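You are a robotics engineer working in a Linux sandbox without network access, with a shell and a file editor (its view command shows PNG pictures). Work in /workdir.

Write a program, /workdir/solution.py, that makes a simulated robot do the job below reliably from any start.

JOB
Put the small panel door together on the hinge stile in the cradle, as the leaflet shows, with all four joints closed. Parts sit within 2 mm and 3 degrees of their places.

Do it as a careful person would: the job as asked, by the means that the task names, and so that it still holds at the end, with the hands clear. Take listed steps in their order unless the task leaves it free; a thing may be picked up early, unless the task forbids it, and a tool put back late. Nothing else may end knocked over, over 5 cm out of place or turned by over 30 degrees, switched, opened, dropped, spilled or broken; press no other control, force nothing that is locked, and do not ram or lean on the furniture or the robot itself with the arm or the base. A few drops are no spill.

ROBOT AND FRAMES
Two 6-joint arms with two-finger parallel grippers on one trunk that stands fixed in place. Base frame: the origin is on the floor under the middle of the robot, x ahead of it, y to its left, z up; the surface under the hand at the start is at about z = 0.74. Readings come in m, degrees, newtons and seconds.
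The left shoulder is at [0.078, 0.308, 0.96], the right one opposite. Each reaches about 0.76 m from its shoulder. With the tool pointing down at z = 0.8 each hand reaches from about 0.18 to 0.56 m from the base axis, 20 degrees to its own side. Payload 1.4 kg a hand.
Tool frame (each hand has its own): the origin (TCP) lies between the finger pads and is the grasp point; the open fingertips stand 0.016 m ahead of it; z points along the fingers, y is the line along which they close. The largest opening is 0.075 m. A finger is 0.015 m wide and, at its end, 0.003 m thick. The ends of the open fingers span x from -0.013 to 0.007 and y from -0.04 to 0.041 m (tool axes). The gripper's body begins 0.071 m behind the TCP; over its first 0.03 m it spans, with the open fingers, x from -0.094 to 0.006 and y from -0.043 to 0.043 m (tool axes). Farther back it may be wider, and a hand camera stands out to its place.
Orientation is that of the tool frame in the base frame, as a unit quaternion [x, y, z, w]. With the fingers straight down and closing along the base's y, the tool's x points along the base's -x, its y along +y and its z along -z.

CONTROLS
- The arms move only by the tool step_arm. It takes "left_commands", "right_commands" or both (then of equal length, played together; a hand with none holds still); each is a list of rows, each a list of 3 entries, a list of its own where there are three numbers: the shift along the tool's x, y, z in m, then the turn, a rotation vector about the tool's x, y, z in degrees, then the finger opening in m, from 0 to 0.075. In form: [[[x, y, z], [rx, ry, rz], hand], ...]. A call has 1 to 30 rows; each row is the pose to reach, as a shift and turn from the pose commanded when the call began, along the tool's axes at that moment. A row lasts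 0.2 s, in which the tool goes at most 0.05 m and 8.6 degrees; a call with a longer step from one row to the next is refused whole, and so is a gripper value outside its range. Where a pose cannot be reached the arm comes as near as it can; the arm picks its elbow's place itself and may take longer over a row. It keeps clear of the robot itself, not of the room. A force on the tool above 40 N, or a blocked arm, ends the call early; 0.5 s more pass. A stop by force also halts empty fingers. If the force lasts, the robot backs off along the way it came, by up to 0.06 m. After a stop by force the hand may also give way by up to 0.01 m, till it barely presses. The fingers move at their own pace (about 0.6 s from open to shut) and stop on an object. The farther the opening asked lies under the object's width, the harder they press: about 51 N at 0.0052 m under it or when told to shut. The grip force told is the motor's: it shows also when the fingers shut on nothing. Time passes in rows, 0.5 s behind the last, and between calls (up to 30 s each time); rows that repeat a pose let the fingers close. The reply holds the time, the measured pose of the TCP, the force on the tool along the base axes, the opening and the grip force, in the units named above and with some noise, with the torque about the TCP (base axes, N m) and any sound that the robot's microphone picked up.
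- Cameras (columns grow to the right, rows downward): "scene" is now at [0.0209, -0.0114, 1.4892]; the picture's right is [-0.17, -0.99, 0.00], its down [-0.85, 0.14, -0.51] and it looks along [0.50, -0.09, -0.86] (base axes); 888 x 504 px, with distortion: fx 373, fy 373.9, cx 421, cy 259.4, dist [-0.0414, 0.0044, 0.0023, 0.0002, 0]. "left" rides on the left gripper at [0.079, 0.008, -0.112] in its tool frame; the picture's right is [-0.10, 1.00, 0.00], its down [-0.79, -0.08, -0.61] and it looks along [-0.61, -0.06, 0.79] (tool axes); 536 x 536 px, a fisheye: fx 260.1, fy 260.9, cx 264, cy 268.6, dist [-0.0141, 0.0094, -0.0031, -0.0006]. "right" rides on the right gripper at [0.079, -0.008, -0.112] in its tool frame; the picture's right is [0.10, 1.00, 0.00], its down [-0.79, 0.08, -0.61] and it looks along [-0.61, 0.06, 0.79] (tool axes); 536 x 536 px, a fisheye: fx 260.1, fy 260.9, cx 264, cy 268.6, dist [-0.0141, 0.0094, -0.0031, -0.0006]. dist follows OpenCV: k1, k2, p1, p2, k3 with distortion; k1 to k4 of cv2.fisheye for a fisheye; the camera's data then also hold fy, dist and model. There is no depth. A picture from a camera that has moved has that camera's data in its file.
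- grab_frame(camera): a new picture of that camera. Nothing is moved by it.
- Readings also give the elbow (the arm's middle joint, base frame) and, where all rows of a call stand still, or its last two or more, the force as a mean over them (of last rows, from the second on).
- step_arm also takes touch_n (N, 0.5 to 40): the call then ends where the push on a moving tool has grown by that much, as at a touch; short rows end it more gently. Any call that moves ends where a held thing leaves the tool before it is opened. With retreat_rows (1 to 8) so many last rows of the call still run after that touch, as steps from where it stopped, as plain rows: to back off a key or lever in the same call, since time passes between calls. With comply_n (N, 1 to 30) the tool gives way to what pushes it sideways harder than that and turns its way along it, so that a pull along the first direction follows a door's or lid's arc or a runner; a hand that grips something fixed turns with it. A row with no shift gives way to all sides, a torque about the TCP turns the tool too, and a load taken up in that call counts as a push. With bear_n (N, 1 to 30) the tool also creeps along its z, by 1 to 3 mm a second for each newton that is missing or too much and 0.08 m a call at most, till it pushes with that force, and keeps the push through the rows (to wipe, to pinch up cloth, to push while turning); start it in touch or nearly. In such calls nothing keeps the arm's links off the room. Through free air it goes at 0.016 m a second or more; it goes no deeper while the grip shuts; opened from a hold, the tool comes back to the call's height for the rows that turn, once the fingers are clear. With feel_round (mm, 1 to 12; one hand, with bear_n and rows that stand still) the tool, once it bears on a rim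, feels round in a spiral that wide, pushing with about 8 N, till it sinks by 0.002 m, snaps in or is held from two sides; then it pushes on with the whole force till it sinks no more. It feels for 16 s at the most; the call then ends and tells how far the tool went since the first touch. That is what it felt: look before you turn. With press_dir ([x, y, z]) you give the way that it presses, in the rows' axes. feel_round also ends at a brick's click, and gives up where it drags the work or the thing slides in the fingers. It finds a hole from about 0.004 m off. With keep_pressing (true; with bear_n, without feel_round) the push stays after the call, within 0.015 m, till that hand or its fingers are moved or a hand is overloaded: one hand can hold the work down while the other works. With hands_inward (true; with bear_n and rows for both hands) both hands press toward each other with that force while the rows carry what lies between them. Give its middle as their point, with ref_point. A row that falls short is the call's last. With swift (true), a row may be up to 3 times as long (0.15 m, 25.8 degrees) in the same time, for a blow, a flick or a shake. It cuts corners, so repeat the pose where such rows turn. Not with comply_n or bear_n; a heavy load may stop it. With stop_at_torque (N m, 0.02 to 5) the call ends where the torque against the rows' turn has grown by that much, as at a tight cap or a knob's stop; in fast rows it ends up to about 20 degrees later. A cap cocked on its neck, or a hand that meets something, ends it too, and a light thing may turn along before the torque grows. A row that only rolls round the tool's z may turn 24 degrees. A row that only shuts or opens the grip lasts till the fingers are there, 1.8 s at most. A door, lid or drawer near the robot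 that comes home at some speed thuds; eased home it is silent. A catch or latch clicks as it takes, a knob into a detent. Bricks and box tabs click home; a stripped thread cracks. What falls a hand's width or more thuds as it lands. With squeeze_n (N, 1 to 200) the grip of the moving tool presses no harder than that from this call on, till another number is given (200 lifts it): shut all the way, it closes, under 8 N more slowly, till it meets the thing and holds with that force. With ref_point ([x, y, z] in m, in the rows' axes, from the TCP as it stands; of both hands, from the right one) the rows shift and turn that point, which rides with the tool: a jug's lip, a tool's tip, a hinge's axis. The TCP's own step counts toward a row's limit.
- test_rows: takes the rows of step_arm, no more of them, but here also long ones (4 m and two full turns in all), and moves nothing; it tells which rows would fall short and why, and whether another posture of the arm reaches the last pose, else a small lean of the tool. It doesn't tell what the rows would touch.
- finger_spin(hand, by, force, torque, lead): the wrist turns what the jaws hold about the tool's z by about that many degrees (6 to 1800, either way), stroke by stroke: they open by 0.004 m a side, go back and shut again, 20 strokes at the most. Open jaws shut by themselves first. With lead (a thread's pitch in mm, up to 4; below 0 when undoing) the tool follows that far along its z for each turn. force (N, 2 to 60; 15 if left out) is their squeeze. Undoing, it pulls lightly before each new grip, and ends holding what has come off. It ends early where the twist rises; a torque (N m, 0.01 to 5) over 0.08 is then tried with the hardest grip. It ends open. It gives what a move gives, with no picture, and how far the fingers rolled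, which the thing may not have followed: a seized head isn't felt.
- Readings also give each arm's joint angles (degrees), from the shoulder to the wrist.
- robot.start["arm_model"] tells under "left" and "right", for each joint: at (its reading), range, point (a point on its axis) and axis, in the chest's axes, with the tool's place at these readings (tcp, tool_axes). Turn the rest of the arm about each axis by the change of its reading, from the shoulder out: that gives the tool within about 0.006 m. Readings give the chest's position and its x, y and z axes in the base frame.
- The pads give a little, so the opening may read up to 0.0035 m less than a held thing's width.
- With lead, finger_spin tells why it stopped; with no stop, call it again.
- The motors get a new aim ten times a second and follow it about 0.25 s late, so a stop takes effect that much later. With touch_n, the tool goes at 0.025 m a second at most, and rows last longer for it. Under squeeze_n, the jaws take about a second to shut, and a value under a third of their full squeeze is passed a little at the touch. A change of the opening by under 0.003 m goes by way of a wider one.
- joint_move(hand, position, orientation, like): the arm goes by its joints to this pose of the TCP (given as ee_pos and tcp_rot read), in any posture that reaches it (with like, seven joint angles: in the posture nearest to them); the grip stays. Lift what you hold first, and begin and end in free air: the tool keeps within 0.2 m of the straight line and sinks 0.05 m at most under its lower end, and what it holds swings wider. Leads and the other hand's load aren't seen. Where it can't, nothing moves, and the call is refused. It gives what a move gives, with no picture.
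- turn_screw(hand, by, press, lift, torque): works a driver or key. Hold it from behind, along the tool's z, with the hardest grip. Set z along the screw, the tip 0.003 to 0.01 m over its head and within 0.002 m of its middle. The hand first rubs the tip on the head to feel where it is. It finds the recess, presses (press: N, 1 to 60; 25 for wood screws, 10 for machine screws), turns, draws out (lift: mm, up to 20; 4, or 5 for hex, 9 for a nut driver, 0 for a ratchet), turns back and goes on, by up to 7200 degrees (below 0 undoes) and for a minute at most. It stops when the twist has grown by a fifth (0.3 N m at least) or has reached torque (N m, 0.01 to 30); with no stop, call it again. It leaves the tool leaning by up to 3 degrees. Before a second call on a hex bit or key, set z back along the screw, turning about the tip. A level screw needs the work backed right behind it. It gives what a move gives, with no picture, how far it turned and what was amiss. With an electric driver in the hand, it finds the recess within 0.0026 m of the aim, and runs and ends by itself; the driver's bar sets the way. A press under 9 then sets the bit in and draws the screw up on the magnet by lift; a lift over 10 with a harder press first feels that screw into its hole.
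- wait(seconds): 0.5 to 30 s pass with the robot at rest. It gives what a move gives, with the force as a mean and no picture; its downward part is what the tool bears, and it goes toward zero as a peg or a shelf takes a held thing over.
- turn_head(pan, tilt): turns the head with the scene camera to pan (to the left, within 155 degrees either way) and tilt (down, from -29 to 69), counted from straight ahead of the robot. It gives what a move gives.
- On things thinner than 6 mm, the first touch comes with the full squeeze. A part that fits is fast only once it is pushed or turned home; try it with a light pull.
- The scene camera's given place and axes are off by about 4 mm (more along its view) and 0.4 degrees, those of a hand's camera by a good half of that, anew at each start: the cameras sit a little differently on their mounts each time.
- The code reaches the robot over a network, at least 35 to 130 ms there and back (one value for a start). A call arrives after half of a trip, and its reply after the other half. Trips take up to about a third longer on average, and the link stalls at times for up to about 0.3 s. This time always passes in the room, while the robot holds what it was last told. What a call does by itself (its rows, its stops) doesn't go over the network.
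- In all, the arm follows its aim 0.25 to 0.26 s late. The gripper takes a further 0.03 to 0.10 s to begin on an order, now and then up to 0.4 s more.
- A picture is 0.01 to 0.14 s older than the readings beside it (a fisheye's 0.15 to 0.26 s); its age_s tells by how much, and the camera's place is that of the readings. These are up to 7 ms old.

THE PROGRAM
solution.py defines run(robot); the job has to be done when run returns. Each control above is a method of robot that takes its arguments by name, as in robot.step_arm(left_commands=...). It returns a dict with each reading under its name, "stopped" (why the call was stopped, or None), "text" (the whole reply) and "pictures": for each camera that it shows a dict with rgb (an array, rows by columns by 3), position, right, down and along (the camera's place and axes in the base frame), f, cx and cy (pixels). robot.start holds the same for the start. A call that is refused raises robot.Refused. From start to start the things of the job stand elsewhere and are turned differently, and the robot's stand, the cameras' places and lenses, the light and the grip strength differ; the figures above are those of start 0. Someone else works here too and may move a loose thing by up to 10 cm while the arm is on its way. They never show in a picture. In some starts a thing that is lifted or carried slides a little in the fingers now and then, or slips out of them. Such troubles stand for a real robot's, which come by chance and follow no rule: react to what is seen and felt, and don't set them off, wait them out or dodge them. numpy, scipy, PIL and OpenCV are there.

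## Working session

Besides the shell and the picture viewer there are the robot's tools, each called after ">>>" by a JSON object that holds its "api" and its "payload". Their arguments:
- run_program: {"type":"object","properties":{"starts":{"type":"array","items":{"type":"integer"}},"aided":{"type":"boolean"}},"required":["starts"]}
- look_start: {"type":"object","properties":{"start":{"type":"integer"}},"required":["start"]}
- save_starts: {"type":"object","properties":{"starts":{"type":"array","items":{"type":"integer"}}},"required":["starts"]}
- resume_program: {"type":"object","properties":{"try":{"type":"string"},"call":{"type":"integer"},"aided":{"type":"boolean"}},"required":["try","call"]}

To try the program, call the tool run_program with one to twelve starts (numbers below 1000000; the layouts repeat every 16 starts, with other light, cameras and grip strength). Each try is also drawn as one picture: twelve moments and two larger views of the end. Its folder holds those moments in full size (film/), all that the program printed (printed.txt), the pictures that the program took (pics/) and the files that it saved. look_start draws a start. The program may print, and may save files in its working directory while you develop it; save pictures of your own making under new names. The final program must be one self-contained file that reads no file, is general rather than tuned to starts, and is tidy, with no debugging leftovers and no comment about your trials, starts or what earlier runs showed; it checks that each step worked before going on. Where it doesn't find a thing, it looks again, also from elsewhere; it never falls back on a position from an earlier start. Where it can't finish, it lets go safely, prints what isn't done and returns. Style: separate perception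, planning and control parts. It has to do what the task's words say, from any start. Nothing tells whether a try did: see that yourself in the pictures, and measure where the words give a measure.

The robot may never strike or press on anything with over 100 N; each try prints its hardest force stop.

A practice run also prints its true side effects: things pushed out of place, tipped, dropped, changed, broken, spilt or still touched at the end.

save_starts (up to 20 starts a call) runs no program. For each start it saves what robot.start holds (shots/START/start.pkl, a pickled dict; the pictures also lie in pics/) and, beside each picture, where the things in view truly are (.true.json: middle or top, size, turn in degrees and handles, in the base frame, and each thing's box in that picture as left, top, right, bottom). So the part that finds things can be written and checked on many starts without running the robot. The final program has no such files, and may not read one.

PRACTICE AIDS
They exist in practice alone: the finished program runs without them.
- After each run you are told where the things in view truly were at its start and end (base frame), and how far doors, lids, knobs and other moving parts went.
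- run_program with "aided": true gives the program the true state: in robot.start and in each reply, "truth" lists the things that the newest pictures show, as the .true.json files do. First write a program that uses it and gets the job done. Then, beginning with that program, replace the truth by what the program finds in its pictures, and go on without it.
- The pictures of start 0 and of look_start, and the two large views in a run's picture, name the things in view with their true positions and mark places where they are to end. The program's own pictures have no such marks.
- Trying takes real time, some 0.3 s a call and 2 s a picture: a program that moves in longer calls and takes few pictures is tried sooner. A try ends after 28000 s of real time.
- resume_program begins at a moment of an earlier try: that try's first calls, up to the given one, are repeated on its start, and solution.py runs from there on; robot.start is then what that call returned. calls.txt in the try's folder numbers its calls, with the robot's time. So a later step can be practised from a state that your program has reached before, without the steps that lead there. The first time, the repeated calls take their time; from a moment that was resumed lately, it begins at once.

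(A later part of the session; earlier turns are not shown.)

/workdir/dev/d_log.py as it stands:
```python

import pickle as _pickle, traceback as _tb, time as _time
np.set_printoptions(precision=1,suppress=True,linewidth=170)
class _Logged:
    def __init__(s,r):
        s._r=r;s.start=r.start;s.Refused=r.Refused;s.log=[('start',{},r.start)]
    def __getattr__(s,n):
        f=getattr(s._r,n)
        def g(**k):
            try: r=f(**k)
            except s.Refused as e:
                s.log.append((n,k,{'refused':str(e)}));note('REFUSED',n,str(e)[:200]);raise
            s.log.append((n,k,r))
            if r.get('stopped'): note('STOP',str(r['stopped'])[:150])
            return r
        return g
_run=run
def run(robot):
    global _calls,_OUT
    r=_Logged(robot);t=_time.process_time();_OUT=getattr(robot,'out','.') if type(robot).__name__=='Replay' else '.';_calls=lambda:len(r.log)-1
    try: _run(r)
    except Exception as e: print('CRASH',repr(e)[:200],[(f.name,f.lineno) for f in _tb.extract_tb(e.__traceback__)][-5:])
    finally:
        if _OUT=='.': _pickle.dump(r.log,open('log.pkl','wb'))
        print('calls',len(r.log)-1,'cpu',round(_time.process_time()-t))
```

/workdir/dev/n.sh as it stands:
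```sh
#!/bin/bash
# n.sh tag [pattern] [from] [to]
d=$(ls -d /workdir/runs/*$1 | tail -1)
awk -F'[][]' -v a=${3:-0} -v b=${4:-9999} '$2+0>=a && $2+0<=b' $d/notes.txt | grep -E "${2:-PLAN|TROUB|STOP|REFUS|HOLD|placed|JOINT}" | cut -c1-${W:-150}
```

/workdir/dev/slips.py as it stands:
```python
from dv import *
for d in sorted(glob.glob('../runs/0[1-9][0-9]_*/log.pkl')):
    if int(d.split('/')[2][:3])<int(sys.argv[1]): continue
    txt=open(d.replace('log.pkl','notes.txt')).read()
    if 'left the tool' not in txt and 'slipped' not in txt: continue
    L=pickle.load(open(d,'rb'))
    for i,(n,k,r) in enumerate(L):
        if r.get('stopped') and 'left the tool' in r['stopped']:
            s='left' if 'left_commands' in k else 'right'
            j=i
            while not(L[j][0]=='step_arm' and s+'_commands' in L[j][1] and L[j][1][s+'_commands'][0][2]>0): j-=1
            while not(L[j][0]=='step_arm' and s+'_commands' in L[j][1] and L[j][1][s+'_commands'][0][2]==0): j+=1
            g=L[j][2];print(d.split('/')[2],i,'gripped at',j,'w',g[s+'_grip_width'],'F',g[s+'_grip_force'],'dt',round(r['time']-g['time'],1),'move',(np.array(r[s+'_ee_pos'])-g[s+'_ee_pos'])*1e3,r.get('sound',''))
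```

```bash
cd /workdir/dev; W=170 ./n.sh 023_start88 "PLAN|TROUB|HOLD|placed|JOINT|AGAIN"; sed -i 's/^for d in sorted(glob.glob(.*/for d in sorted(glob.glob("..\/runs\/0[1-9][0-9]_*\/notes.txt")):\n    d=d.replace("notes.txt","log.pkl")/' slips.py; python slips.py 23
```

```text
[56] PLAN rail 1 -0.7 take l w45/73 at[ 0 13 50] tilt23; fit l x0.1 z[ 0  9 -4] short 0
[111] placed [0.4 0.1 0.6 0.4 0.1 0.6] est-true [0.5 0.6 0.6] tilt 180
[114] PLAN rail 2 -2.0 take l w45/73 at[  0 -13 -18] tilt14; lay [0.5 0.1]
[138] placed [ 4.4 -2.7  0.   4.4 -2.7  0. ] est-true [ 0.2 -0.7  0.5] tilt 90
[140] PLAN rail 2 -0.6 take l w45/73 at[  0 -11  16] tilt0; fit l x-0.1 z[ 0 10  0] short 0
[184] placed [ 0.1  0.3 -0.2  0.1  0.3 -0.2] est-true [-0.1 -0.2 -0.2] tilt 180
[187] PLAN panel -1.8 take l w6/34 at[-83   0   6] tilt37; HAND [ 0.4 -0.1  1.1] to w6 at[38  0 58]; fit r x0.0 z[-9  0 -5] short 0
[293] placed [ 0.2  0.1 -0.8  0.2  0.  -0.5] est-true [0.1 0.  0.3] tilt 0
[296] PLAN stile -1.3 take r w19/47 at[ 0  0 15] tilt0; lay [ 0.5 -0.3]
[323] placed [ 1.7 -0.   0.2  1.7 -0.   0.2] est-true [3.  0.4 0.7] tilt 180
[325] PLAN stile -0.4 take r w19/47 at[28  0 12] tilt53; fit r x0.0 z[-8  0 -6] short 0
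[343] TROUBLE the stile has slipped out of the right hand
[349] PLAN stile -9.0 take r w45/73 at[ 5 12  0] tilt37; lay [ 0.4 -0.1]
[374] placed [1.6 0.6 0.4 1.6 0.6 0.4] est-true [ 4.8 -0.9  0.9] tilt 90
[376] PLAN stile -1.5 take l w45/73 at[ 0 11  0] tilt0; HAND [0.4 0.1 0.9] to w19 at[-73   0  11]; fit r x0.0 z[-9  0 -5] short 0
[494]   AGAIN
[544]   AGAIN
[586]   AGAIN
[589] TROUBLE the stile does not go in
[596] HOLDING stile True
[639]   AGAIN
[690]   AGAIN
[703] TROUBLE the right arm cannot reach
[710] HOLDING stile True
[715] TROUBLE the stile has slipped out of the right hand
[727] PLAN stile -1.6 take r w19/47 at[-137    0   21] tilt38; fit r x0.0 z[-6  0 -8] short 0
[796]   AGAIN
[822] TROUBLE the right arm cannot reach
[829] HOLDING stile True
[839] placed [1.5 0.1 0.1 1.5 0.1 0.1] est-true [2.3 0.2 0.6] tilt 0
[841] PLAN stile -1.3 take r w19/47 at[-93   0  14] tilt37; fit r x0.0 z[-6  0 -8] short 0
[924]   AGAIN
[979]   AGAIN
[979] TROUBLE the right arm cannot reach
[986] HOLDING stile True
[997] placed [ 1.1 -0.7  0.1  1.1 -0.7  0.1] est-true [2.  1.  0.6] tilt 0
[999] PLAN stile -1.7 take r w19/47 at[-138    0   19] tilt52; fit r x0.0 z[-8  0 -6] short 0
[1014] TROUBLE the stile has slipped out of the right hand
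[1020] PLAN stile -1.8 take r w19/47 at[28  0 19] tilt53; fit r x0.0 z[-8  0 -6] short 0
[1091]   AGAIN
[1138]   AGAIN
[1196]   AGAIN
[1199] TROUBLE the stile does not go in
[1215] placed [2.4 3.  0.2 2.4 3.  0.2] est-true [0.6 0.2 0.7] tilt 0
023_start79 68 gripped at 65 w 0.0444 F 57.2 dt 7.0 move [ 29.9 -46.9  56. ] 
023_start79 171 gripped at 170 w 0.0443 F 57.1 dt 3.6 move [ 0.1  0.3 33.4] 
023_start79 246 gripped at 243 w 0.0054 F 57.1 dt 7.5 move [ 80.7  38.3 117. ] 
023_start88 343 gripped at 340 w 0.0183 F 49.7 dt 7.4 move [ 69.5 151.6 108.2] 
023_start88 715 gripped at 410 w 0.0182 F 49.7 dt 672.0 move [ 155.7 -427.9 -128.2] 
023_start88 1014 gripped at 1013 w 0.0187 F 50.2 dt 3.8 move [-2.   1.3 30.5] 
```

```bash
cd /workdir/dev; ls; wc -l p*.py; cat build.sh; cat n.sh
```

```text
bak
build.sh
col.py
d_log.py
d_show.py
dv.py
e.py
e1.py
e10.py
e11.py
e2.py
e3.py
e4.py
e5.py
e6.py
e7.py
e8.py
e9.py
ed.py
geo.py
kin0.py
layouts.pkl
mklay.py
mont.py
n.sh
ov.py
p1_geo.py
p2_parts.py
p3_robot.py
p4_vision.py
p5_calib.py
p6_survey.py
p6z_sight.py
p7_plan.py
p7z_steps.py
p8_control.py
p8z_hands.py
p9_job.py
plantest.py
probe.py
replay.py
short.py
slidetest.py
slips.py
sliptest.py
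surveytest.py
t.py
t2.py
v.py
vis0.py
   116 p1_geo.py
   189 p2_parts.py
   123 p3_robot.py
   322 p4_vision.py
    78 p5_calib.py
   173 p6_survey.py
   142 p6z_sight.py
   170 p7_plan.py
   459 p7z_steps.py
   120 p8_control.py
   290 p8z_hands.py
   232 p9_job.py
    21 plantest.py
    60 probe.py
  2495 total
#!/bin/bash
# build.sh            -> final solution
# build.sh dev [x.py] -> dev solution: parts + extra files + logging wrapper
cd /workdir/dev
if [ $# -eq 0 ]; then cat $(LC_ALL=C ls p[0-9]*_*.py) | grep -v '#D$' | python -c "import sys;print(sys.stdin.read().rstrip())" > ../solution.py
else shift; cat $(LC_ALL=C ls p[0-9]*_*.py) d_show.py "$@" d_log.py > ../solution.py; fi
python -m py_compile ../solution.py && wc -l ../solution.py; rm -rf ../__pycache__
#!/bin/bash
# n.sh tag [pattern] [from] [to]
d=$(ls -d /workdir/runs/*$1 | tail -1)
awk -F'[][]' -v a=${3:-0} -v b=${4:-9999} '$2+0>=a && $2+0<=b' $d/notes.txt | grep -E "${2:-PLAN|TROUB|STOP|REFUS|HOLD|placed|JOINT}" | cut -c1-${W:-150}
```

```bash
cd /workdir/dev; cat p8z_hands.py
```

```text
# ======================================================================================================
# Control: looking, taking, sliding and fitting
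# ======================================================================================================

PARKED = np.array([-55, -12, 115, 72, 90, 0]) * DEG


class Hands:
    """Carries out the steps of a plan with both arms, watching each as it goes."""

    def __init__(self, arms, sight):
        self.arms, self.sight = arms, sight
        self.purpose, self.mishaps = None, []

    def other(self, arm):
        return next(a for a in self.arms.values() if a is not arm)

    def space(self, arm, alone=False):
        other = self.other(arm)
        centres, radii = Space(other.calibration, None, [], other.width, other.load).balls(other.q[None])
        return Space(arm.calibration, self.sight.bench, self.sight.bodies, arm.width, arm.load, None if alone else (centres[0], radii))

    def travel(self, arm, q):
        arm.calibration.correct()
        arm.play([posture + arm.bias for posture in self.space(arm).path(arm.q, q, arm.margin)])

    def park(self, arm):
        if np.abs(arm.q - PARKED).max() > 5 * DEG:
            self.travel(arm, PARKED)

    def go(self, arm, T):
        """Travels to the true tool pose T and comes to rest there."""
        arm.calibration.correct()
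        q = arm.calibration.joints(T)
        if arm.calibration.slack(q) < -1.5:
            raise Trouble(f'the {arm.side} arm cannot reach')
        self.travel(arm, q)
        arm.settle([q])

    def withdraw(self, arm):
        """Draws a hand that is among things straight out."""
        arm.tremble(self.space(arm).way_out(arm.q, 0.02), 4)

    def peek(self, arms, targets, merit, distance, unsure=(), room=0.01):
        """Looks at the target points with whichever of the arms gets the best view of them. Returns the fit."""
        options = []
        for arm in arms:
            arm.calibration.correct()
            options.append((*viewpoint(self.space(arm, True), arm.q, targets, self.sight.bodies, merit, arm.margin + room, distance), arm))
        _, q, arm = max(options, key=lambda option: option[0])
        if q is None:
            raise Trouble('there is no place to look from')
        self.park(self.other(arm))
        self.travel(arm, q)
        arm.settle([q], tries=1)
        return self.sight.look([arm], unsure)

    def _behold(self, arm, part, unsure=False):
        """Looks at a part that the hand is closing in on, and forgets its place if it is not there."""
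        if not self.sight.confirms(part, self.sight.look([arm], [part] * unsure)):
            part.doubtful = True
            raise Trouble(f'the {part.name} is not where it was')

    def _grasp(self, arm, part, grip):
        arm.set_grip(grip.opening)
        arm.calibration.correct()
        askew = grip.askew is not None
        stops = [backed(grip.askew if askew else grip.T, distance) for distance in (0.04, 0.018, 0)]
        way = self.space(arm).way_out(arm.calibration.joints(part.T @ stops[0]), 0.02)
        if len(way) > 2:
            stops.insert(0, inv(part.T) @ arm.calibration.tool(way[-1]))
        self.go(arm, part.T @ stops[0])
        part.cov = part.cov + spread([3, 3, 1], [0.5, 0.5, 2])
        self._behold(arm, part, True)
        for stop in stops[1:]:
            arm.glide(part.T @ stop)
            self._behold(arm, part)
        if apart(arm.tool, part.T @ stops[-1])[0] > 2 * MM:
            arm.glide(part.T @ stops[-1])
        note('before close', difference(arm.tool, part.T @ stops[-1]) / ([MM] * 3 + [DEG] * 3))  #D
        arm.set_grip(0)
        note('width', arm.width)  #D
        if not -4 * MM < arm.width - grip.width < (12 if askew else 2) * MM:
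            arm.set_grip(grip.opening)
            part.doubtful = True
            raise Trouble(f'the {arm.side} hand did not get hold of the {part.name}')
        self.sight.bodies.remove(part)
        part.anchor = None
        arm.load, arm.girth = part.at(inv(grip.T) if askew else inv(arm.tool) @ part.T), grip.width

    def _let_go(self, arm, opening):
        arm.load = None
        arm.set_grip(opening)
        arm.tremble(arm.line(backed(arm.tool, 0.04)), 0)

    def check_load(self, arm, eyes=None):
        """Measures how a part sits in the hand, searching more widely if it is not seen where it was."""
        for doubt in (spread(3, 3), spread(8, 8), spread(15, 18)):
            T, arm.load.cov = arm.load.T, doubt
            self.sight.look(eyes or [arm])
            if not arm.load.doubtful:
                return
            arm.load.T = T
        raise Trouble(f'the {arm.load.name} is not as it should be in the hand')

    def set_down_here(self, arm):
        """Lowers the held part straight onto whatever is under it and lets go."""
        drops = np.array([raised(arm.tool, -drop) for drop in np.arange(0, 0.3, 3 * MM)])
        q, room, gap = self.space(arm).rate(drops)
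        way = q[:max(1, np.cumprod((room > 0) & (gap > min(gap[0], 0) - MM)).sum())]
        arm.tremble(way, 2)
        self._let_go(arm, arm.girth + 0.02)

    def follow(self, part, steps):
        """Does the steps; the side and tool pose at which one goes wrong are kept, so that the next plan tries another."""
        try:
            for action, *details in steps:
                getattr(self, action)(part, *details)
        except Trouble:
            self.mishaps.append(self.purpose)
            raise

    def take(self, part, side, grip, rise):
        arm, self.purpose = self.arms[side], (side, part.T @ grip.T)
        self.park(self.other(arm))
        self._grasp(arm, part, grip)
        T0 = arm.load.T  #D
        arm.tremble(arm.line(raised(arm.tool, rise), 4 * MM), 6)
        self.check_load(arm)
        note('in hand', difference(arm.load.T, T0) / ([MM] * 3 + [DEG] * 3), tru(self, arm.held))  #D

    def hand_over(self, part, side, T, grip):
        giver, taker = self.arms[side], self.other(self.arms[side])
        self.go(giver, T @ inv(giver.load.T))
        self.check_load(giver)
        part.T, part.cov, load, giver.load = giver.held.T, spread(4, 1.5), giver.load, None
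        self.sight.bodies.append(part)
        try:
            self._grasp(taker, part, grip)
        except Trouble:
            self.sight.bodies.remove(part)
            giver.load = load
            raise
        self._let_go(giver, giver.girth + 0.028)
        self.check_load(taker)
        self.park(giver)

    def drag(self, part, side, way, width):
        arm, planned, self.purpose = self.arms[side], part.T, (side, way[0])
        self.park(self.other(arm))
        arm.set_grip(width)
        self.go(arm, raised(way[0], 0.02))
        part.cov = part.cov + spread([3, 3, 1], [0.5, 0.5, 2])
        self._behold(arm, part, True)
        way = way + pose(np.zeros((3, 3)), (part.T - planned)[:3, 3] * [1, 1, 0]) * [[1], [1], [1], [0]]
        arm.glide(raised(way[0], 3 * MM))
        tips = apply(way[0], 0.016 * UP)
        arm.tremble(arm.line(way[0]), 4, arm.effort(-5 * UP, tips))
        start, shares = arm.tool, np.linspace(0, 1, 2 + int(np.dot(apart(*way[:2]), [1 / (6 * MM), 1 / (3 * DEG)])))[1:]
        trail = arm.calibration.joints(np.array([blend(a, b, s) for a, b in zip(way, way[1:]) for s in shares]))
        arm.tremble([q + arm.effort(-5 * UP, apply(arm.calibration.tool(q), 0.016 * UP), q) for q in trail], 3)
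        move = difference(arm.tool @ inv(start) @ part.T, part.T) * 0.9
        part.T, part.cov = nudged(part.T, move * [1, 1, 0, 0, 0, 1]), spread([10, 10, 0.5], [0.5, 0.5, 10])
        arm.tremble(arm.line(raised(arm.tool, 0.02)), 6)
        self._behold(arm, part, True)

    def _watcher(self, arm, seat):
        """Puts the other hand's camera where it sees the part's feet across the holding hand's line of sight."""
        watcher = self.other(arm)
        watcher.calibration.correct()
        feet = seat.feet + max(seat.top - 0.012, 0) * UP
        spot = feet.mean(0)
        targets = (feet[:, None] + np.array(list(itertools.product((-1, 1), repeat=3))) * 0.02).reshape(-1, 3)
        own = unit((arm.calibration.camera(arm.q)[:3, 3] - spot) * [1, 1, 0])
        way = arm.calibration.joints(np.array([raised(arm.tool, -drop) for drop in np.linspace(0, seat.top + 0.01, 4)] + [backed(arm.tool, 0.04)]))
        centres, radii = self.space(arm).balls(way[np.isfinite(way).all(1)])
        space = self.space(watcher)
        space.other = np.vstack(centres), np.tile(radii, len(centres))

        def merit(eyes):
            sight = directions(eyes - spot)
            return 4 * np.minimum(np.abs(np.cross(sight, own)[:, 2]), 0.75) - 12 * np.linalg.norm(eyes - spot, axis=1)

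        hiders = self.sight.bodies + [Body('hand', HAND_BLOCKS, raised(arm.tool, -0.012))]
        q = viewpoint(space, watcher.q, targets, hiders, merit, 0.025, (0.12, 0.25))[1]
        if q is None:
            return []
        self.travel(watcher, q)
        watcher.settle([q], tries=1)
        note('watcher', (watcher.calibration.camera(q)[:3, 3] - spot) @ seat.axes / MM, 'own', own @ seat.axes)  #D
        return [watcher]

    def fit(self, part, side, seat, goal, short, opening):
        """Lowers the held part into a seat, station by station, lets go short of it by so much and backs away."""
        arm, sight = self.arms[side], self.sight
        self.purpose = side, goal @ inv(arm.load.T)
        hand = (goal @ inv(arm.load.T) @ pose(None, -0.1 * UP))[:3, 3]
        far_first = 1 if seat.entered or np.argmax(np.linalg.norm(seat.feet - hand, axis=1)) == 0 else -1
        stations = [np.outer(np.maximum(heights[::far_first], short), UP) for heights in seat.heights]

        def tool_at(offsets):
            return seat.pose(goal, offsets) @ inv(arm.load.T)

        def measure():
            sight.look(eyes)
            if arm.load.doubtful:
                self.check_load(arm, eyes)
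            offsets = seat.offsets(arm.held.T)
            note('    feet', (offsets / MM).ravel(), 'tilt', rotvec(inv(goal) @ arm.held.T) / DEG, 'F', arm.force, tru(self, arm.held))  #D
            return offsets

        def line_up(offsets, tries):
            for _ in range(tries):
                arm.glide(tool_at(offsets))
                if np.abs(measure() - offsets)[:, :2].max() < 0.9 * MM:
                    break

        def feel_for_way(station, now, attempt):
            """Rubs the feet that are stuck to and fro under a light push, across the seat or along it."""
            stuck, across = now - station[:, 2] > 3 * MM, attempt % 2 == 0
            resting, push = np.outer(np.maximum(station[:, 2], now - 1.5 * MM), UP), 1.5 + 0.3 * attempt
            sideways, spot = (EY if across else EX) * seat.snug, (seat.feet + np.outer(now, UP))[stuck].mean(0)
            swing, sway = np.outer(stuck | (not across), sideways) * (2.5 + 0.4 * attempt) * MM, np.sin(np.linspace(0, 4 * np.pi, 21))
            way = arm.calibration.joints(np.array([tool_at(resting + s * swing) for s in sway]))
            way += np.outer(sway, arm.effort(min(0.12 * attempt, 0.45) * push * seat.axes @ sideways, spot))
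            arm.tremble(way, 2, arm.effort(-push * UP, spot))
            note('  jiggled', attempt, (seat.offsets(arm.held.T) / MM).ravel())  #D

        def lower(station):
            """Returns whether the part got down to the station without straying from the seat."""
            note('  station', station[:, 2] / MM)  #D
            for attempt in range(7):
                arm.tremble(arm.line(tool_at(station - 2 * MM * UP * (not seat.snug)), 2.5 * MM), 6)
                offsets = measure()
                now, astray = offsets[:, 2], np.abs(offsets[:, :2]).max() * seat.snug
                if (now - station[:, 2]).max() < (3 if len(eyes) == 2 and attempt < 5 else 5.5 if attempt or not seat.snug else 3) * MM:
                    return astray < 9 * MM
                if astray > (9 if attempt < 2 else 4.5) * MM or attempt == 6:
                    return False
                if attempt % 3 == 2 and seat.snug:
                    arm.tremble(arm.line(tool_at(np.outer(now + 4 * MM, UP))), 8)
                    measure()
                feel_for_way(station, now, attempt)

        if not seat.entered:
            approach = max((0.002, 0.007, 0.012, 0.018, 0.025, 0.035), key=lambda rise: min(arm.calibration.room(raised(tool_at(stations[0]), rise)), 2) + rise)
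            self.go(arm, raised(tool_at(stations[0]), approach))
        eyes = [arm] + (self._watcher(arm, seat) if seat.snug else [])
        arm.load.cov = spread(3, 3)
        measure()
        if seat.snug and arm.load.groove < -1:
            raise Trouble(f'the groove of the {part.name} faces the wrong way')
        for _ in range(3):
            line_up(stations[0], 4 * (seat.snug and not seat.entered))
            checkpoint(self, 'hover_' + part.name[0] + part.name[-1])  #D
            if all(lower(station) for station, above in zip(stations[1:], stations) if (station != above).any()):
                break
            note('  AGAIN')  #D
            arm.tremble(arm.line(raised(arm.tool, (stations[0] - seat.offsets(arm.held.T))[:, 2].max()), 3 * MM), 4)
            measure()
        else:
            raise Trouble(f'the {part.name} does not go in')
        part.groove = arm.load.groove
        part.T, part.cov = goal, spread([0.6, 0.6, 0.6 + 0.2 * short / MM], 0.4) if seat.snug else spread([2, 2, 0.3], [0.3, 0.3, 2])
        sight.bodies.append(part)
        self._let_go(arm, opening)
        arm.settle([arm.aim - arm.bias], tries=1)
        seen = sight.confirms(part, sight.look(eyes, [part]))
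        note('placed', (seat.offsets(part.T) / MM).ravel(), tru(self, part))  #D
        if not seen:
            part.doubtful = True
            raise Trouble(f'the {part.name} is not where it was put')
        part.anchor = (spread([1, 1, 0.6], [1, 1, 0.7], goal), goal) if seat.snug and seat.holds(part.T) else None

    def press(self, side, T, force):
        """Pushes straight down with the shut fingertips, which touch at the tool pose T."""
        arm = self.arms[side]
        self.park(self.other(arm))
        arm.set_grip(0)
        self.go(arm, raised(T, 0.025))
        self.sight.look([arm])
        arm.glide(raised(T, 4 * MM))
        way, tips = arm.line(T), apply(T, 0.016 * UP)
        for share in (0.3, 0.65, 1, 0.5, 0):
            arm.tremble(way, 3, arm.effort(-share * force * UP, tips))
            note('  press', share, difference(arm.tool, T)[:3] / MM, arm.force)  #D
            way = way[-1:]
        arm.tremble(arm.line(raised(T, 0.025)), 0)
```

```bash
cd /workdir/dev; cat p9_job.py; cat p8_control.py
```

```text
# ======================================================================================================
# The job
# ======================================================================================================

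class Job:
    """Decides what to do next from what is seen, until the door is together."""

    HEAD_POSES = [(0, 56), (25, 52), (-25, 52), (0, 66), (0, 42)]
    ROUNDS, SETBACKS = 60, 20
    CLOSED, SURE = 1.3 * MM, 3.0

    def __init__(self, robot):
        self.robot, self.arms = robot, {side: Arm(robot, side) for side in SIDES}
        self.sight = Sight(robot, self.arms)
        self.hands, self.head, self.retries = Hands(self.arms, self.sight), None, 0
        globals()['JOB'] = self  #D

    def survey(self):
        """Finds all things, from the head if it can, else with the hands' cameras."""
        sight, free = self.sight, [arm for arm in self.arms.values() if not arm.load]
        for arm in free:
            self.hands.park(arm)
        for head in self.HEAD_POSES:
            if head != self.head:
                self.robot.turn_head(pan=head[0], tilt=head[1])
                self.head = head
            sight.take_stock([sight.overview()])
            if not sight.missing():
                return
        if sight.named('cradle') and len(free) == 2:
            for spot in itertools.product((0.62, 0.4), (0, 0.25, -0.25), [TABLE_Z]):
                area = spot + np.array(list(itertools.product((-0.1, 0.1), (-0.1, 0.1), [0])))
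                with contextlib.suppress(Trouble):
                    sight.take_stock(self.hands.peek(free, area, lambda eyes: 4 * directions(eyes - spot)[:, 2], (0.25, 0.35), room=0.08).views)
                if not sight.missing():
                    return
        raise Trouble(f'cannot find the {" and the ".join(sight.missing())}')

    def calibrate(self, arm):
        """Looks at the cradle from three sides to learn how the arm differs from its readings."""
        cradle, s = self.sight.named('cradle'), SIDES[arm.side]
        for direction in ([-1, 0.5 * s, 2.5], [-0.3, 1.2 * s, 1], [-1, -0.1 * s, 0.6]):
            self.hands.peek([arm], cradle.corners, lambda eyes: 4 * directions(eyes - cradle.T[:3, 3]) @ unit(direction), (0.2, 0.33))

    def find_anew(self, part):
        """Looks at the spot from two sides and finds the part's pose afresh."""
        middle, views = part.T[:3, 3], [self.sight.scene]
        for side in (1, -1):
            slant = unit(UP + 0.8 * side * unit(np.cross(UP, part.T[:3, part.shape.bounds[1].argmax()]) + 1e-3 * EX))
            fit = self.hands.peek(self.arms.values(), part.corners, lambda eyes: 4 * directions(eyes - middle) @ slant, (0.17, 0.26), room=0.03)
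            views = fit.views + views
        found = self.sight.discover(part.name, views, (middle, 0.12))
        if found is None:
            self.sight.bodies.remove(part)
            raise Trouble(f'the {part.name} was lost from sight')
        found.doubtful = False
        return found

    def find_groove(self, rail):
        """Looks at a rail's narrow faces until it is clear which is grooved. Returns whether it lies as it was thought to."""
        for face in (1, -1):
            normal, middle = face * rail.T[:3, 0], apply(rail.T, 0.0235 * face * EX)
            if normal[2] > -0.5 and abs(rail.groove) < self.SURE:
                targets = apply(rail.T, [(0.0235 * face, 0, z) for z in np.linspace(-0.05, 0.05, 9)])
                fit = self.hands.peek(self.arms.values(), targets, lambda eyes: 0.9 * (eyes - middle) @ normal / ((eyes - middle) ** 2).sum(1),
                                      (0.11, 0.2), [rail])
                if not self.sight.confirms(rail, fit):
                    return False
        return True

    def inspect(self, part):
        """Looks closely at a loose part until its stance and, for a rail, its grooved side are clear."""
        if part.doubtful or (part.shape is RAIL and not self.find_groove(part)):
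            part = self.find_anew(part)
            if part.shape is RAIL:
                self.find_groove(part)
        part.face_groove()
        if part.shape is RAIL: note('groove', part.name, round(part.groove, 1), 'true', true_groove(self, part))  #D

    def next_task(self):
        """The parts that may go in next and their seats; none when all are in the door."""
        cradle, task = self.sight.named('cradle').T, ([], [])
        for shape, ends in ((STILE, (0,)), (PANEL, (0,)), (RAIL, (-1, 1))):
            loose, seats = [body for body in self.sight.bodies + self.sight.loads() if body.shape is shape], []
            entered = {}
            for seat in (Seat.in_door(shape, cradle, end) for end in ends):
                part = next((part for part in loose if part in self.sight.bodies and seat.holds(part.T, seat.top - 8 * MM)), None)
                if part:
                    loose.remove(part)
                    entered[part] = seat
                else:
                    seats.append(seat)
            proud = [part for part, seat in entered.items() if shape is not STILE and not seat.holds(part.T)]
            if proud and not self.sight.loads():
                return proud[:1], [entered[proud[0]].rest_of_way(proud[0].T)]
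            if seats:
                task = loose, seats
            if shape is not RAIL and entered:
                break
        return task

    def calibrations(self):
        for arm in self.arms.values():
            arm.calibration.correct()
        return {side: arm.calibration for side, arm in self.arms.items()}

    def planner(self, part, seats):
        holder = next(((arm.side, Grip(inv(arm.load.T), arm.girth, 0)) for arm in self.arms.values() if arm.load), None)
        return Planner(self.calibrations(), self.sight.bench, self.sight.besides(part), part, seats, holder, self.hands.mishaps)

    def close_joints(self):
        """Measures how high each end of the plain stile stands over its place, and presses it home where it is proud."""
        stile, cradle = self.sight.named('stile'), self.sight.named('cradle')
        seat, middle = Seat.in_door(STILE, cradle.T), apply(cradle.T, 0.06 * UP)
        targets, front = apply(cradle.T, list(itertools.product((-0.14, 0.14), [-0.01], (-0.02, 0.15)))), unit(0.35 * UP - cradle.T[:3, 1])
        for force in (8, 12, 16, 20, 0):
            stile.cov = spread([1.5, 1.5, 3], 1.2)
            fit = self.hands.peek(self.arms.values(), targets, lambda eyes: 5 * directions(eyes - middle) @ front, (0.18, 0.26), [stile])
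            heights = seat.offsets(stile.T)[:, 2]
            note('JOINTS', heights / MM, fit.support(stile), tru(self.hands, stile))  #D
            if not self.sight.confirms(stile, fit):
                stile.doubtful = True
                raise Trouble('the stile is not seen on top of the door')
            if heights.max() < self.CLOSED:
                return
            if force:
                spot = apply(stile.T @ inv(seat.nearest(stile.T)) @ seat.home, [0.09 * (2 * heights.argmax() - 1), 0, 0.0225])
                self.hands.press(*pressing(self.calibrations(), self.sight.bench, self.sight.bodies, spot), force)
        raise Trouble(f'a joint is still open by {heights.max() / MM:.1f} mm')

    def put_down(self, part):
        steps = self.planner(part, []).put_down()
        if not steps:
            raise Trouble(f'there is no place to put the {part.name} down')
        self.hands.follow(part, steps)

    def advance(self):
        """Brings one part to its place, or a step nearer to it. Returns whether the door is together."""
        self.survey()
        for arm in reversed(self.arms.values()):
            if len(arm.calibration.postures) < 2 and not self.sight.loads():
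                self.calibrate(arm)
        for part in self.sight.bodies + [arm.load for arm in self.arms.values() if arm.load]:
            part.face_groove()
        held = next(iter(self.sight.loads()), None)
        parts, seats = self.next_task()
        if parts and not held and not seats[0].entered:
            for part in parts:
                self.inspect(part)
            parts, seats = self.next_task()
        if not parts and not held:
            self.close_joints()
            return True
        if held:
            self.retries += 1
            wanted = self.retries % 3 and any(part.name == held.name for part in parts)
            steps = wanted and self.planner(held, seats).plan().steps
            note('HOLDING', held.name, bool(steps))  #D
            self.hands.follow(held, steps) if steps else self.put_down(held)
            return False
        self.retries = 0
        parts = [part for part in parts if not lies_under(part, self.sight.besides(part))] or parts
        plans = [(self.planner(part, seats).plan(), part) for part in parts]
        plans = [(plan, part) for plan, part in plans if plan.steps]
        if not plans:
            parts[0].doubtful = True
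            raise Trouble(f'found no way to bring the {parts[0].name} to its place')
        plan, part = min(plans, key=lambda option: option[0].merit)
        note('PLAN', part.name, say(plan, part, self.sight.named('cradle').T))  #D
        self.hands.follow(part, plan.steps)
        checkpoint(self, f'done{_calls()}')  #D
        return False

    def recover(self):
        """Gets the hands clear after a step went wrong."""
        for arm in sorted(self.arms.values(), key=lambda arm: bool(arm.load)):
            arm.synchronise()
            with contextlib.suppress(Trouble, self.robot.Refused):
                self.hands.withdraw(arm)
                if arm.load:
                    self.hands.check_load(arm)

    def attempt(self):
        """Works on until the door is together or too much has gone wrong. Returns whether it is together."""
        setbacks = 0
        for _ in range(self.ROUNDS):
            try:
                if self.advance():
                    return True
            except (Trouble, self.robot.Refused) as trouble:
                note('TROUBLE', trouble)  #D
                print(f'Setback: {trouble}.')
                self.recover()
                setbacks += 1
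                if setbacks > 7: return False  #D
                if setbacks > self.SETBACKS:
                    break
        return False

    def retire(self):
        """Leaves whatever is still in a hand on the bench, and takes the hands away."""
        for load in self.sight.loads():
            try:
                self.put_down(load)
            except (Trouble, self.robot.Refused):
                self.recover()
        for arm in self.arms.values():
            with contextlib.suppress(Trouble, self.robot.Refused):
                if arm.load:
                    self.hands.set_down_here(arm)
                self.hands.park(arm)

    def left_undone(self):
        if not self.sight.named('cradle'):
            return 'the cradle was not found, so nothing is fitted'
        seats = [Seat.in_door(shape, self.sight.named('cradle').T, end) for shape, end in ((RAIL, -1), (RAIL, 1), (PANEL, 0), (STILE, 0))]
        loose = [name for name in ('rail 1', 'rail 2', 'panel', 'stile')
                 if not (part := self.sight.named(name)) or not any(seat.holds(part.T) for seat in seats)]
        return f'not in place: {", ".join(loose)}' if loose else 'the joints were not seen to be closed'

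    def work(self):
        for arm in self.arms.values():
            arm.synchronise()
            with contextlib.suppress(Trouble, self.robot.Refused):
                arm.play([PARKED])
        done = self.attempt()
        self.retire()
        print('The door is together and its joints are closed.' if done else f'The door is not finished; {self.left_undone()}.')


def run(robot):
    Job(robot).work()
# ======================================================================================================
# Control: moving the arms
# ======================================================================================================

class Arm:
    """Drives one arm by its joint angles and keeps track of what it was told and what it holds."""

    TREMOR = np.array([0.42, 1.1, -0.9, 0.65, 0.55, 0.55]) * DEG

    def __init__(self, robot, side):
        self.robot, self.side, self.calibration = robot, side, Calibration(side)
        self.grip, self.load, self.girth, self.bias = OPEN, None, 0, np.zeros(6)
        self._note(robot.start)
        self.aim = self.q

    def _note(self, reply):
        T = pose(Rotation.from_quat(reply[self.side + '_tcp_rot']).as_matrix(), reply[self.side + '_ee_pos'])
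        q = joints(self.side, T)
        read = np.delete(reply[self.side + '_joint angles'], 2) * DEG
        self.q = q if np.abs(q - read).max() < 0.5 * DEG else read
        self.width, self.force = reply[self.side + '_grip_width'], np.array(reply[self.side + '_ft_force'])

    @property
    def tool(self):
        return self.calibration.tool(self.q)

    @property
    def margin(self):
        """The room to keep from things on the way, which shrinks as the arm is calibrated."""
        return 0.02 + 0.035 / (1 + len(self.calibration.postures)) ** 2

    @property
    def held(self):
        return self.load.at(self.tool @ self.load.T)

    def links(self):
        centres, radii = arm_balls(self.side, (self.q + self.calibration.bend(self.q))[None])
        return apply(self.calibration.base, centres[0]), radii

    def synchronise(self):
        """Commands the present pose outright, so that later steps count from a known one."""
        self.aim = np.clip(self.q, Q_LOW + DEG, Q_HIGH - DEG)
        T = forward(self.side, self.aim)
        try:
            self._note(self.robot.joint_move(hand=self.side, position=T[:3, 3].tolist(),
                                             orientation=Rotation.from_matrix(T[:3, :3]).as_quat().tolist()))
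        except self.robot.Refused:
            pass

    def play(self, postures):
        """Passes through the postures, one row each unless a step is too long for that."""
        rows, last = [], self.aim
        for q in postures:
            q = np.clip(q, Q_LOW + 0.3 * DEG, Q_HIGH - 0.3 * DEG)
            q[2] = max(q[2], FOREARM_SET + 4 * DEG)
            for count in itertools.count(1):
                steps = np.linspace(last, q, count + 1)
                tools = forward(self.side, steps)
                moves = np.array([apart(a, b) for a, b in zip(tools, tools[1:])])
                if (moves.max(0) <= [0.04, 8 * DEG]).all() and np.abs(q - last).max() / count < 12 * DEG:
                    break
            rows += list(steps[1:])
            last = q
        for first in range(0, len(rows), 30):
            back, batch = inv(forward(self.side, self.aim)), rows[first:first + 30]
            commands = [[D[:3, 3].tolist(), (rotvec(D) / DEG).tolist(), self.grip] for D in back @ forward(self.side, batch)]
            reply = self.robot.step_arm(**{self.side + '_commands': commands})
            self._note(reply)
            self.aim = self.q if reply['stopped'] else batch[-1]
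            if self.load and self.width < 0.35 * self.girth:
                name, self.load = self.load.name, None
                raise Trouble(f'the {name} has slipped out of the {self.side} hand')
            if reply['stopped']:
                raise Trouble(f'the {self.side} arm was stopped: {reply["stopped"]}')
            if 'out of reach' in reply['text']:
                raise Trouble(f'the {self.side} arm fell short')

    def tremble(self, way, fading=10, lead=0):
        """Follows the readings in way with a tremor, which frees the joints of their friction and then fades."""
        rows = np.array(list(way) + [way[-1]] * (fading + 1)) + self.bias + lead
        size = np.concatenate([np.full(len(way), 0.9), np.linspace(1, 0.35, fading), [0]])
        self.play(rows + np.outer(size * (-1) ** (np.arange(len(rows)) // 2), self.TREMOR))

    def settle(self, way, tolerance=1.2 * MM, tries=2):
        """Follows the readings in way through free air and comes to rest at the last, learning the joints' sag."""
        for _ in range(tries):
            self.tremble(way)
            error = way[-1] - self.q
            shift, turn = apart(forward(self.side, way[-1]), forward(self.side, self.q))
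            if shift > 4 * MM: note('  settle', error / DEG * 10, f'{shift / MM:.1f}mm {turn / DEG:.2f}', 'bias', self.bias / DEG * 10)  #D
            if shift > 18 * MM or turn > 4 * DEG:
                raise Trouble(f'the {self.side} arm is held back')
            self.bias = np.clip(self.bias + np.where(np.abs(error) > 0.3 * DEG, 0.8, 0.5) * error, -2.2 * DEG, 2.2 * DEG)
            if shift + 0.08 * turn < tolerance:
                break
            way = way[-1:]

    def line(self, T, step=6 * MM):
        """Readings along the straight way from the present true pose to T."""
        start = self.tool
        shift, turn = apart(T, start)
        count = max(1, int(np.ceil(max(shift / step, turn / (step / 0.15)))))
        q = self.calibration.joints(np.array([blend(start, T, (i + 1) / count) for i in range(count)]))
        if not (self.calibration.slack(q) > -2).all():
            raise Trouble(f'the {self.side} arm cannot reach')
        return list(q)

    def glide(self, T, **options):
        """Goes straight through free air to the true pose T."""
        self.settle(self.line(T), **options)

    def effort(self, force, point, q=None):
        """The lead of the command over the joints, now or at q, at which the tool exerts a force at a point."""
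        return jacobian(self.side, self.q if q is None else q, point)[:3].T @ force / STIFFNESS

        self.grip = float(np.clip(opening, 0, OPEN))
        self.play([self.aim] * 3)
```

```bash
cd /workdir/dev; W=200 ./n.sh 023_start88 "PLAN|TROUB|STOP|REFUS|HOLD|placed|JOINT|AGAIN|in hand" 250 1300 | head -80
```

```text
[293] placed [ 0.2  0.1 -0.8  0.2  0.  -0.5] est-true [0.1 0.  0.3] tilt 0
[296] PLAN stile -1.3 take r w19/47 at[ 0  0 15] tilt0; lay [ 0.5 -0.3]
[312] in hand [ 0.  -0.8  0.9 -0.2  0.5  0.1] est-true [2.3 0.6 1.5] tilt 179
[323] placed [ 1.7 -0.   0.2  1.7 -0.   0.2] est-true [3.  0.4 0.7] tilt 180
[325] PLAN stile -0.4 take r w19/47 at[28  0 12] tilt53; fit r x0.0 z[-8  0 -6] short 0
[342] in hand [ 0.9 -1.5 -0.7  0.1  0.4  0.1] est-true [1.9 2.5 0.6] tilt 179
[343] STOP stopped in row 10 (right hand): the held thing left the tool; the commanded pose is now the measured one
[343] TROUBLE the stile has slipped out of the right hand
[349] PLAN stile -9.0 take r w45/73 at[ 5 12  0] tilt37; lay [ 0.4 -0.1]
[363] in hand [-0.4 -0.  -1.  -0.6  0.1  0.5] est-true [-0.1  2.9  2.9] tilt 89
[374] placed [1.6 0.6 0.4 1.6 0.6 0.4] est-true [ 4.8 -0.9  0.9] tilt 90
[376] PLAN stile -1.5 take l w45/73 at[ 0 11  0] tilt0; HAND [0.4 0.1 0.9] to w19 at[-73   0  11]; fit r x0.0 z[-9  0 -5] short 0
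[390] in hand [-0.   0.2 -0.9  0.1  0.3 -0. ] est-true [ 1.2 -0.4  2.1] tilt 89
[494]   AGAIN
[544]   AGAIN
[586]   AGAIN
[589] TROUBLE the stile does not go in
[596] HOLDING stile True
[639]   AGAIN
[690]   AGAIN
[703] TROUBLE the right arm cannot reach
[710] HOLDING stile True
[715] STOP stopped in row 10 (right hand): the held thing left the tool; the commanded pose is now the measured one
[715] TROUBLE the stile has slipped out of the right hand
[727] PLAN stile -1.6 take r w19/47 at[-137    0   21] tilt38; fit r x0.0 z[-6  0 -8] short 0
[740] in hand [ 6.5 -0.7  8.5 -0.3  0.   0.1] est-true [ 3.1  0.  -0.7] tilt 2
[796]   AGAIN
[822] TROUBLE the right arm cannot reach
[829] HOLDING stile True
[839] placed [1.5 0.1 0.1 1.5 0.1 0.1] est-true [2.3 0.2 0.6] tilt 0
[841] PLAN stile -1.3 take r w19/47 at[-93   0  14] tilt37; fit r x0.0 z[-6  0 -8] short 0
[857] in hand [-0.5 -0.5  0.1  0.4 -0.1  0.1] est-true [3.8 2.5 2.6] tilt 2
[924]   AGAIN
[979]   AGAIN
[979] TROUBLE the right arm cannot reach
[986] HOLDING stile True
[997] placed [ 1.1 -0.7  0.1  1.1 -0.7  0.1] est-true [2.  1.  0.6] tilt 0
[999] PLAN stile -1.7 take r w19/47 at[-138    0   19] tilt52; fit r x0.0 z[-8  0 -6] short 0
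[1014] STOP stopped in row 16 (right hand): the held thing left the tool; the commanded pose is now the measured one
[1014] TROUBLE the stile has slipped out of the right hand
[1020] PLAN stile -1.8 take r w19/47 at[28  0 19] tilt53; fit r x0.0 z[-8  0 -6] short 0
[1037] in hand [ 0.1  1.1 -0.4 -0.5  0.2  0.1] est-true [1.9 0.1 0.3] tilt 1
[1091]   AGAIN
[1138]   AGAIN
[1196]   AGAIN
[1199] TROUBLE the stile does not go in
[1215] placed [2.4 3.  0.2 2.4 3.  0.2] est-true [0.6 0.2 0.7] tilt 0
```

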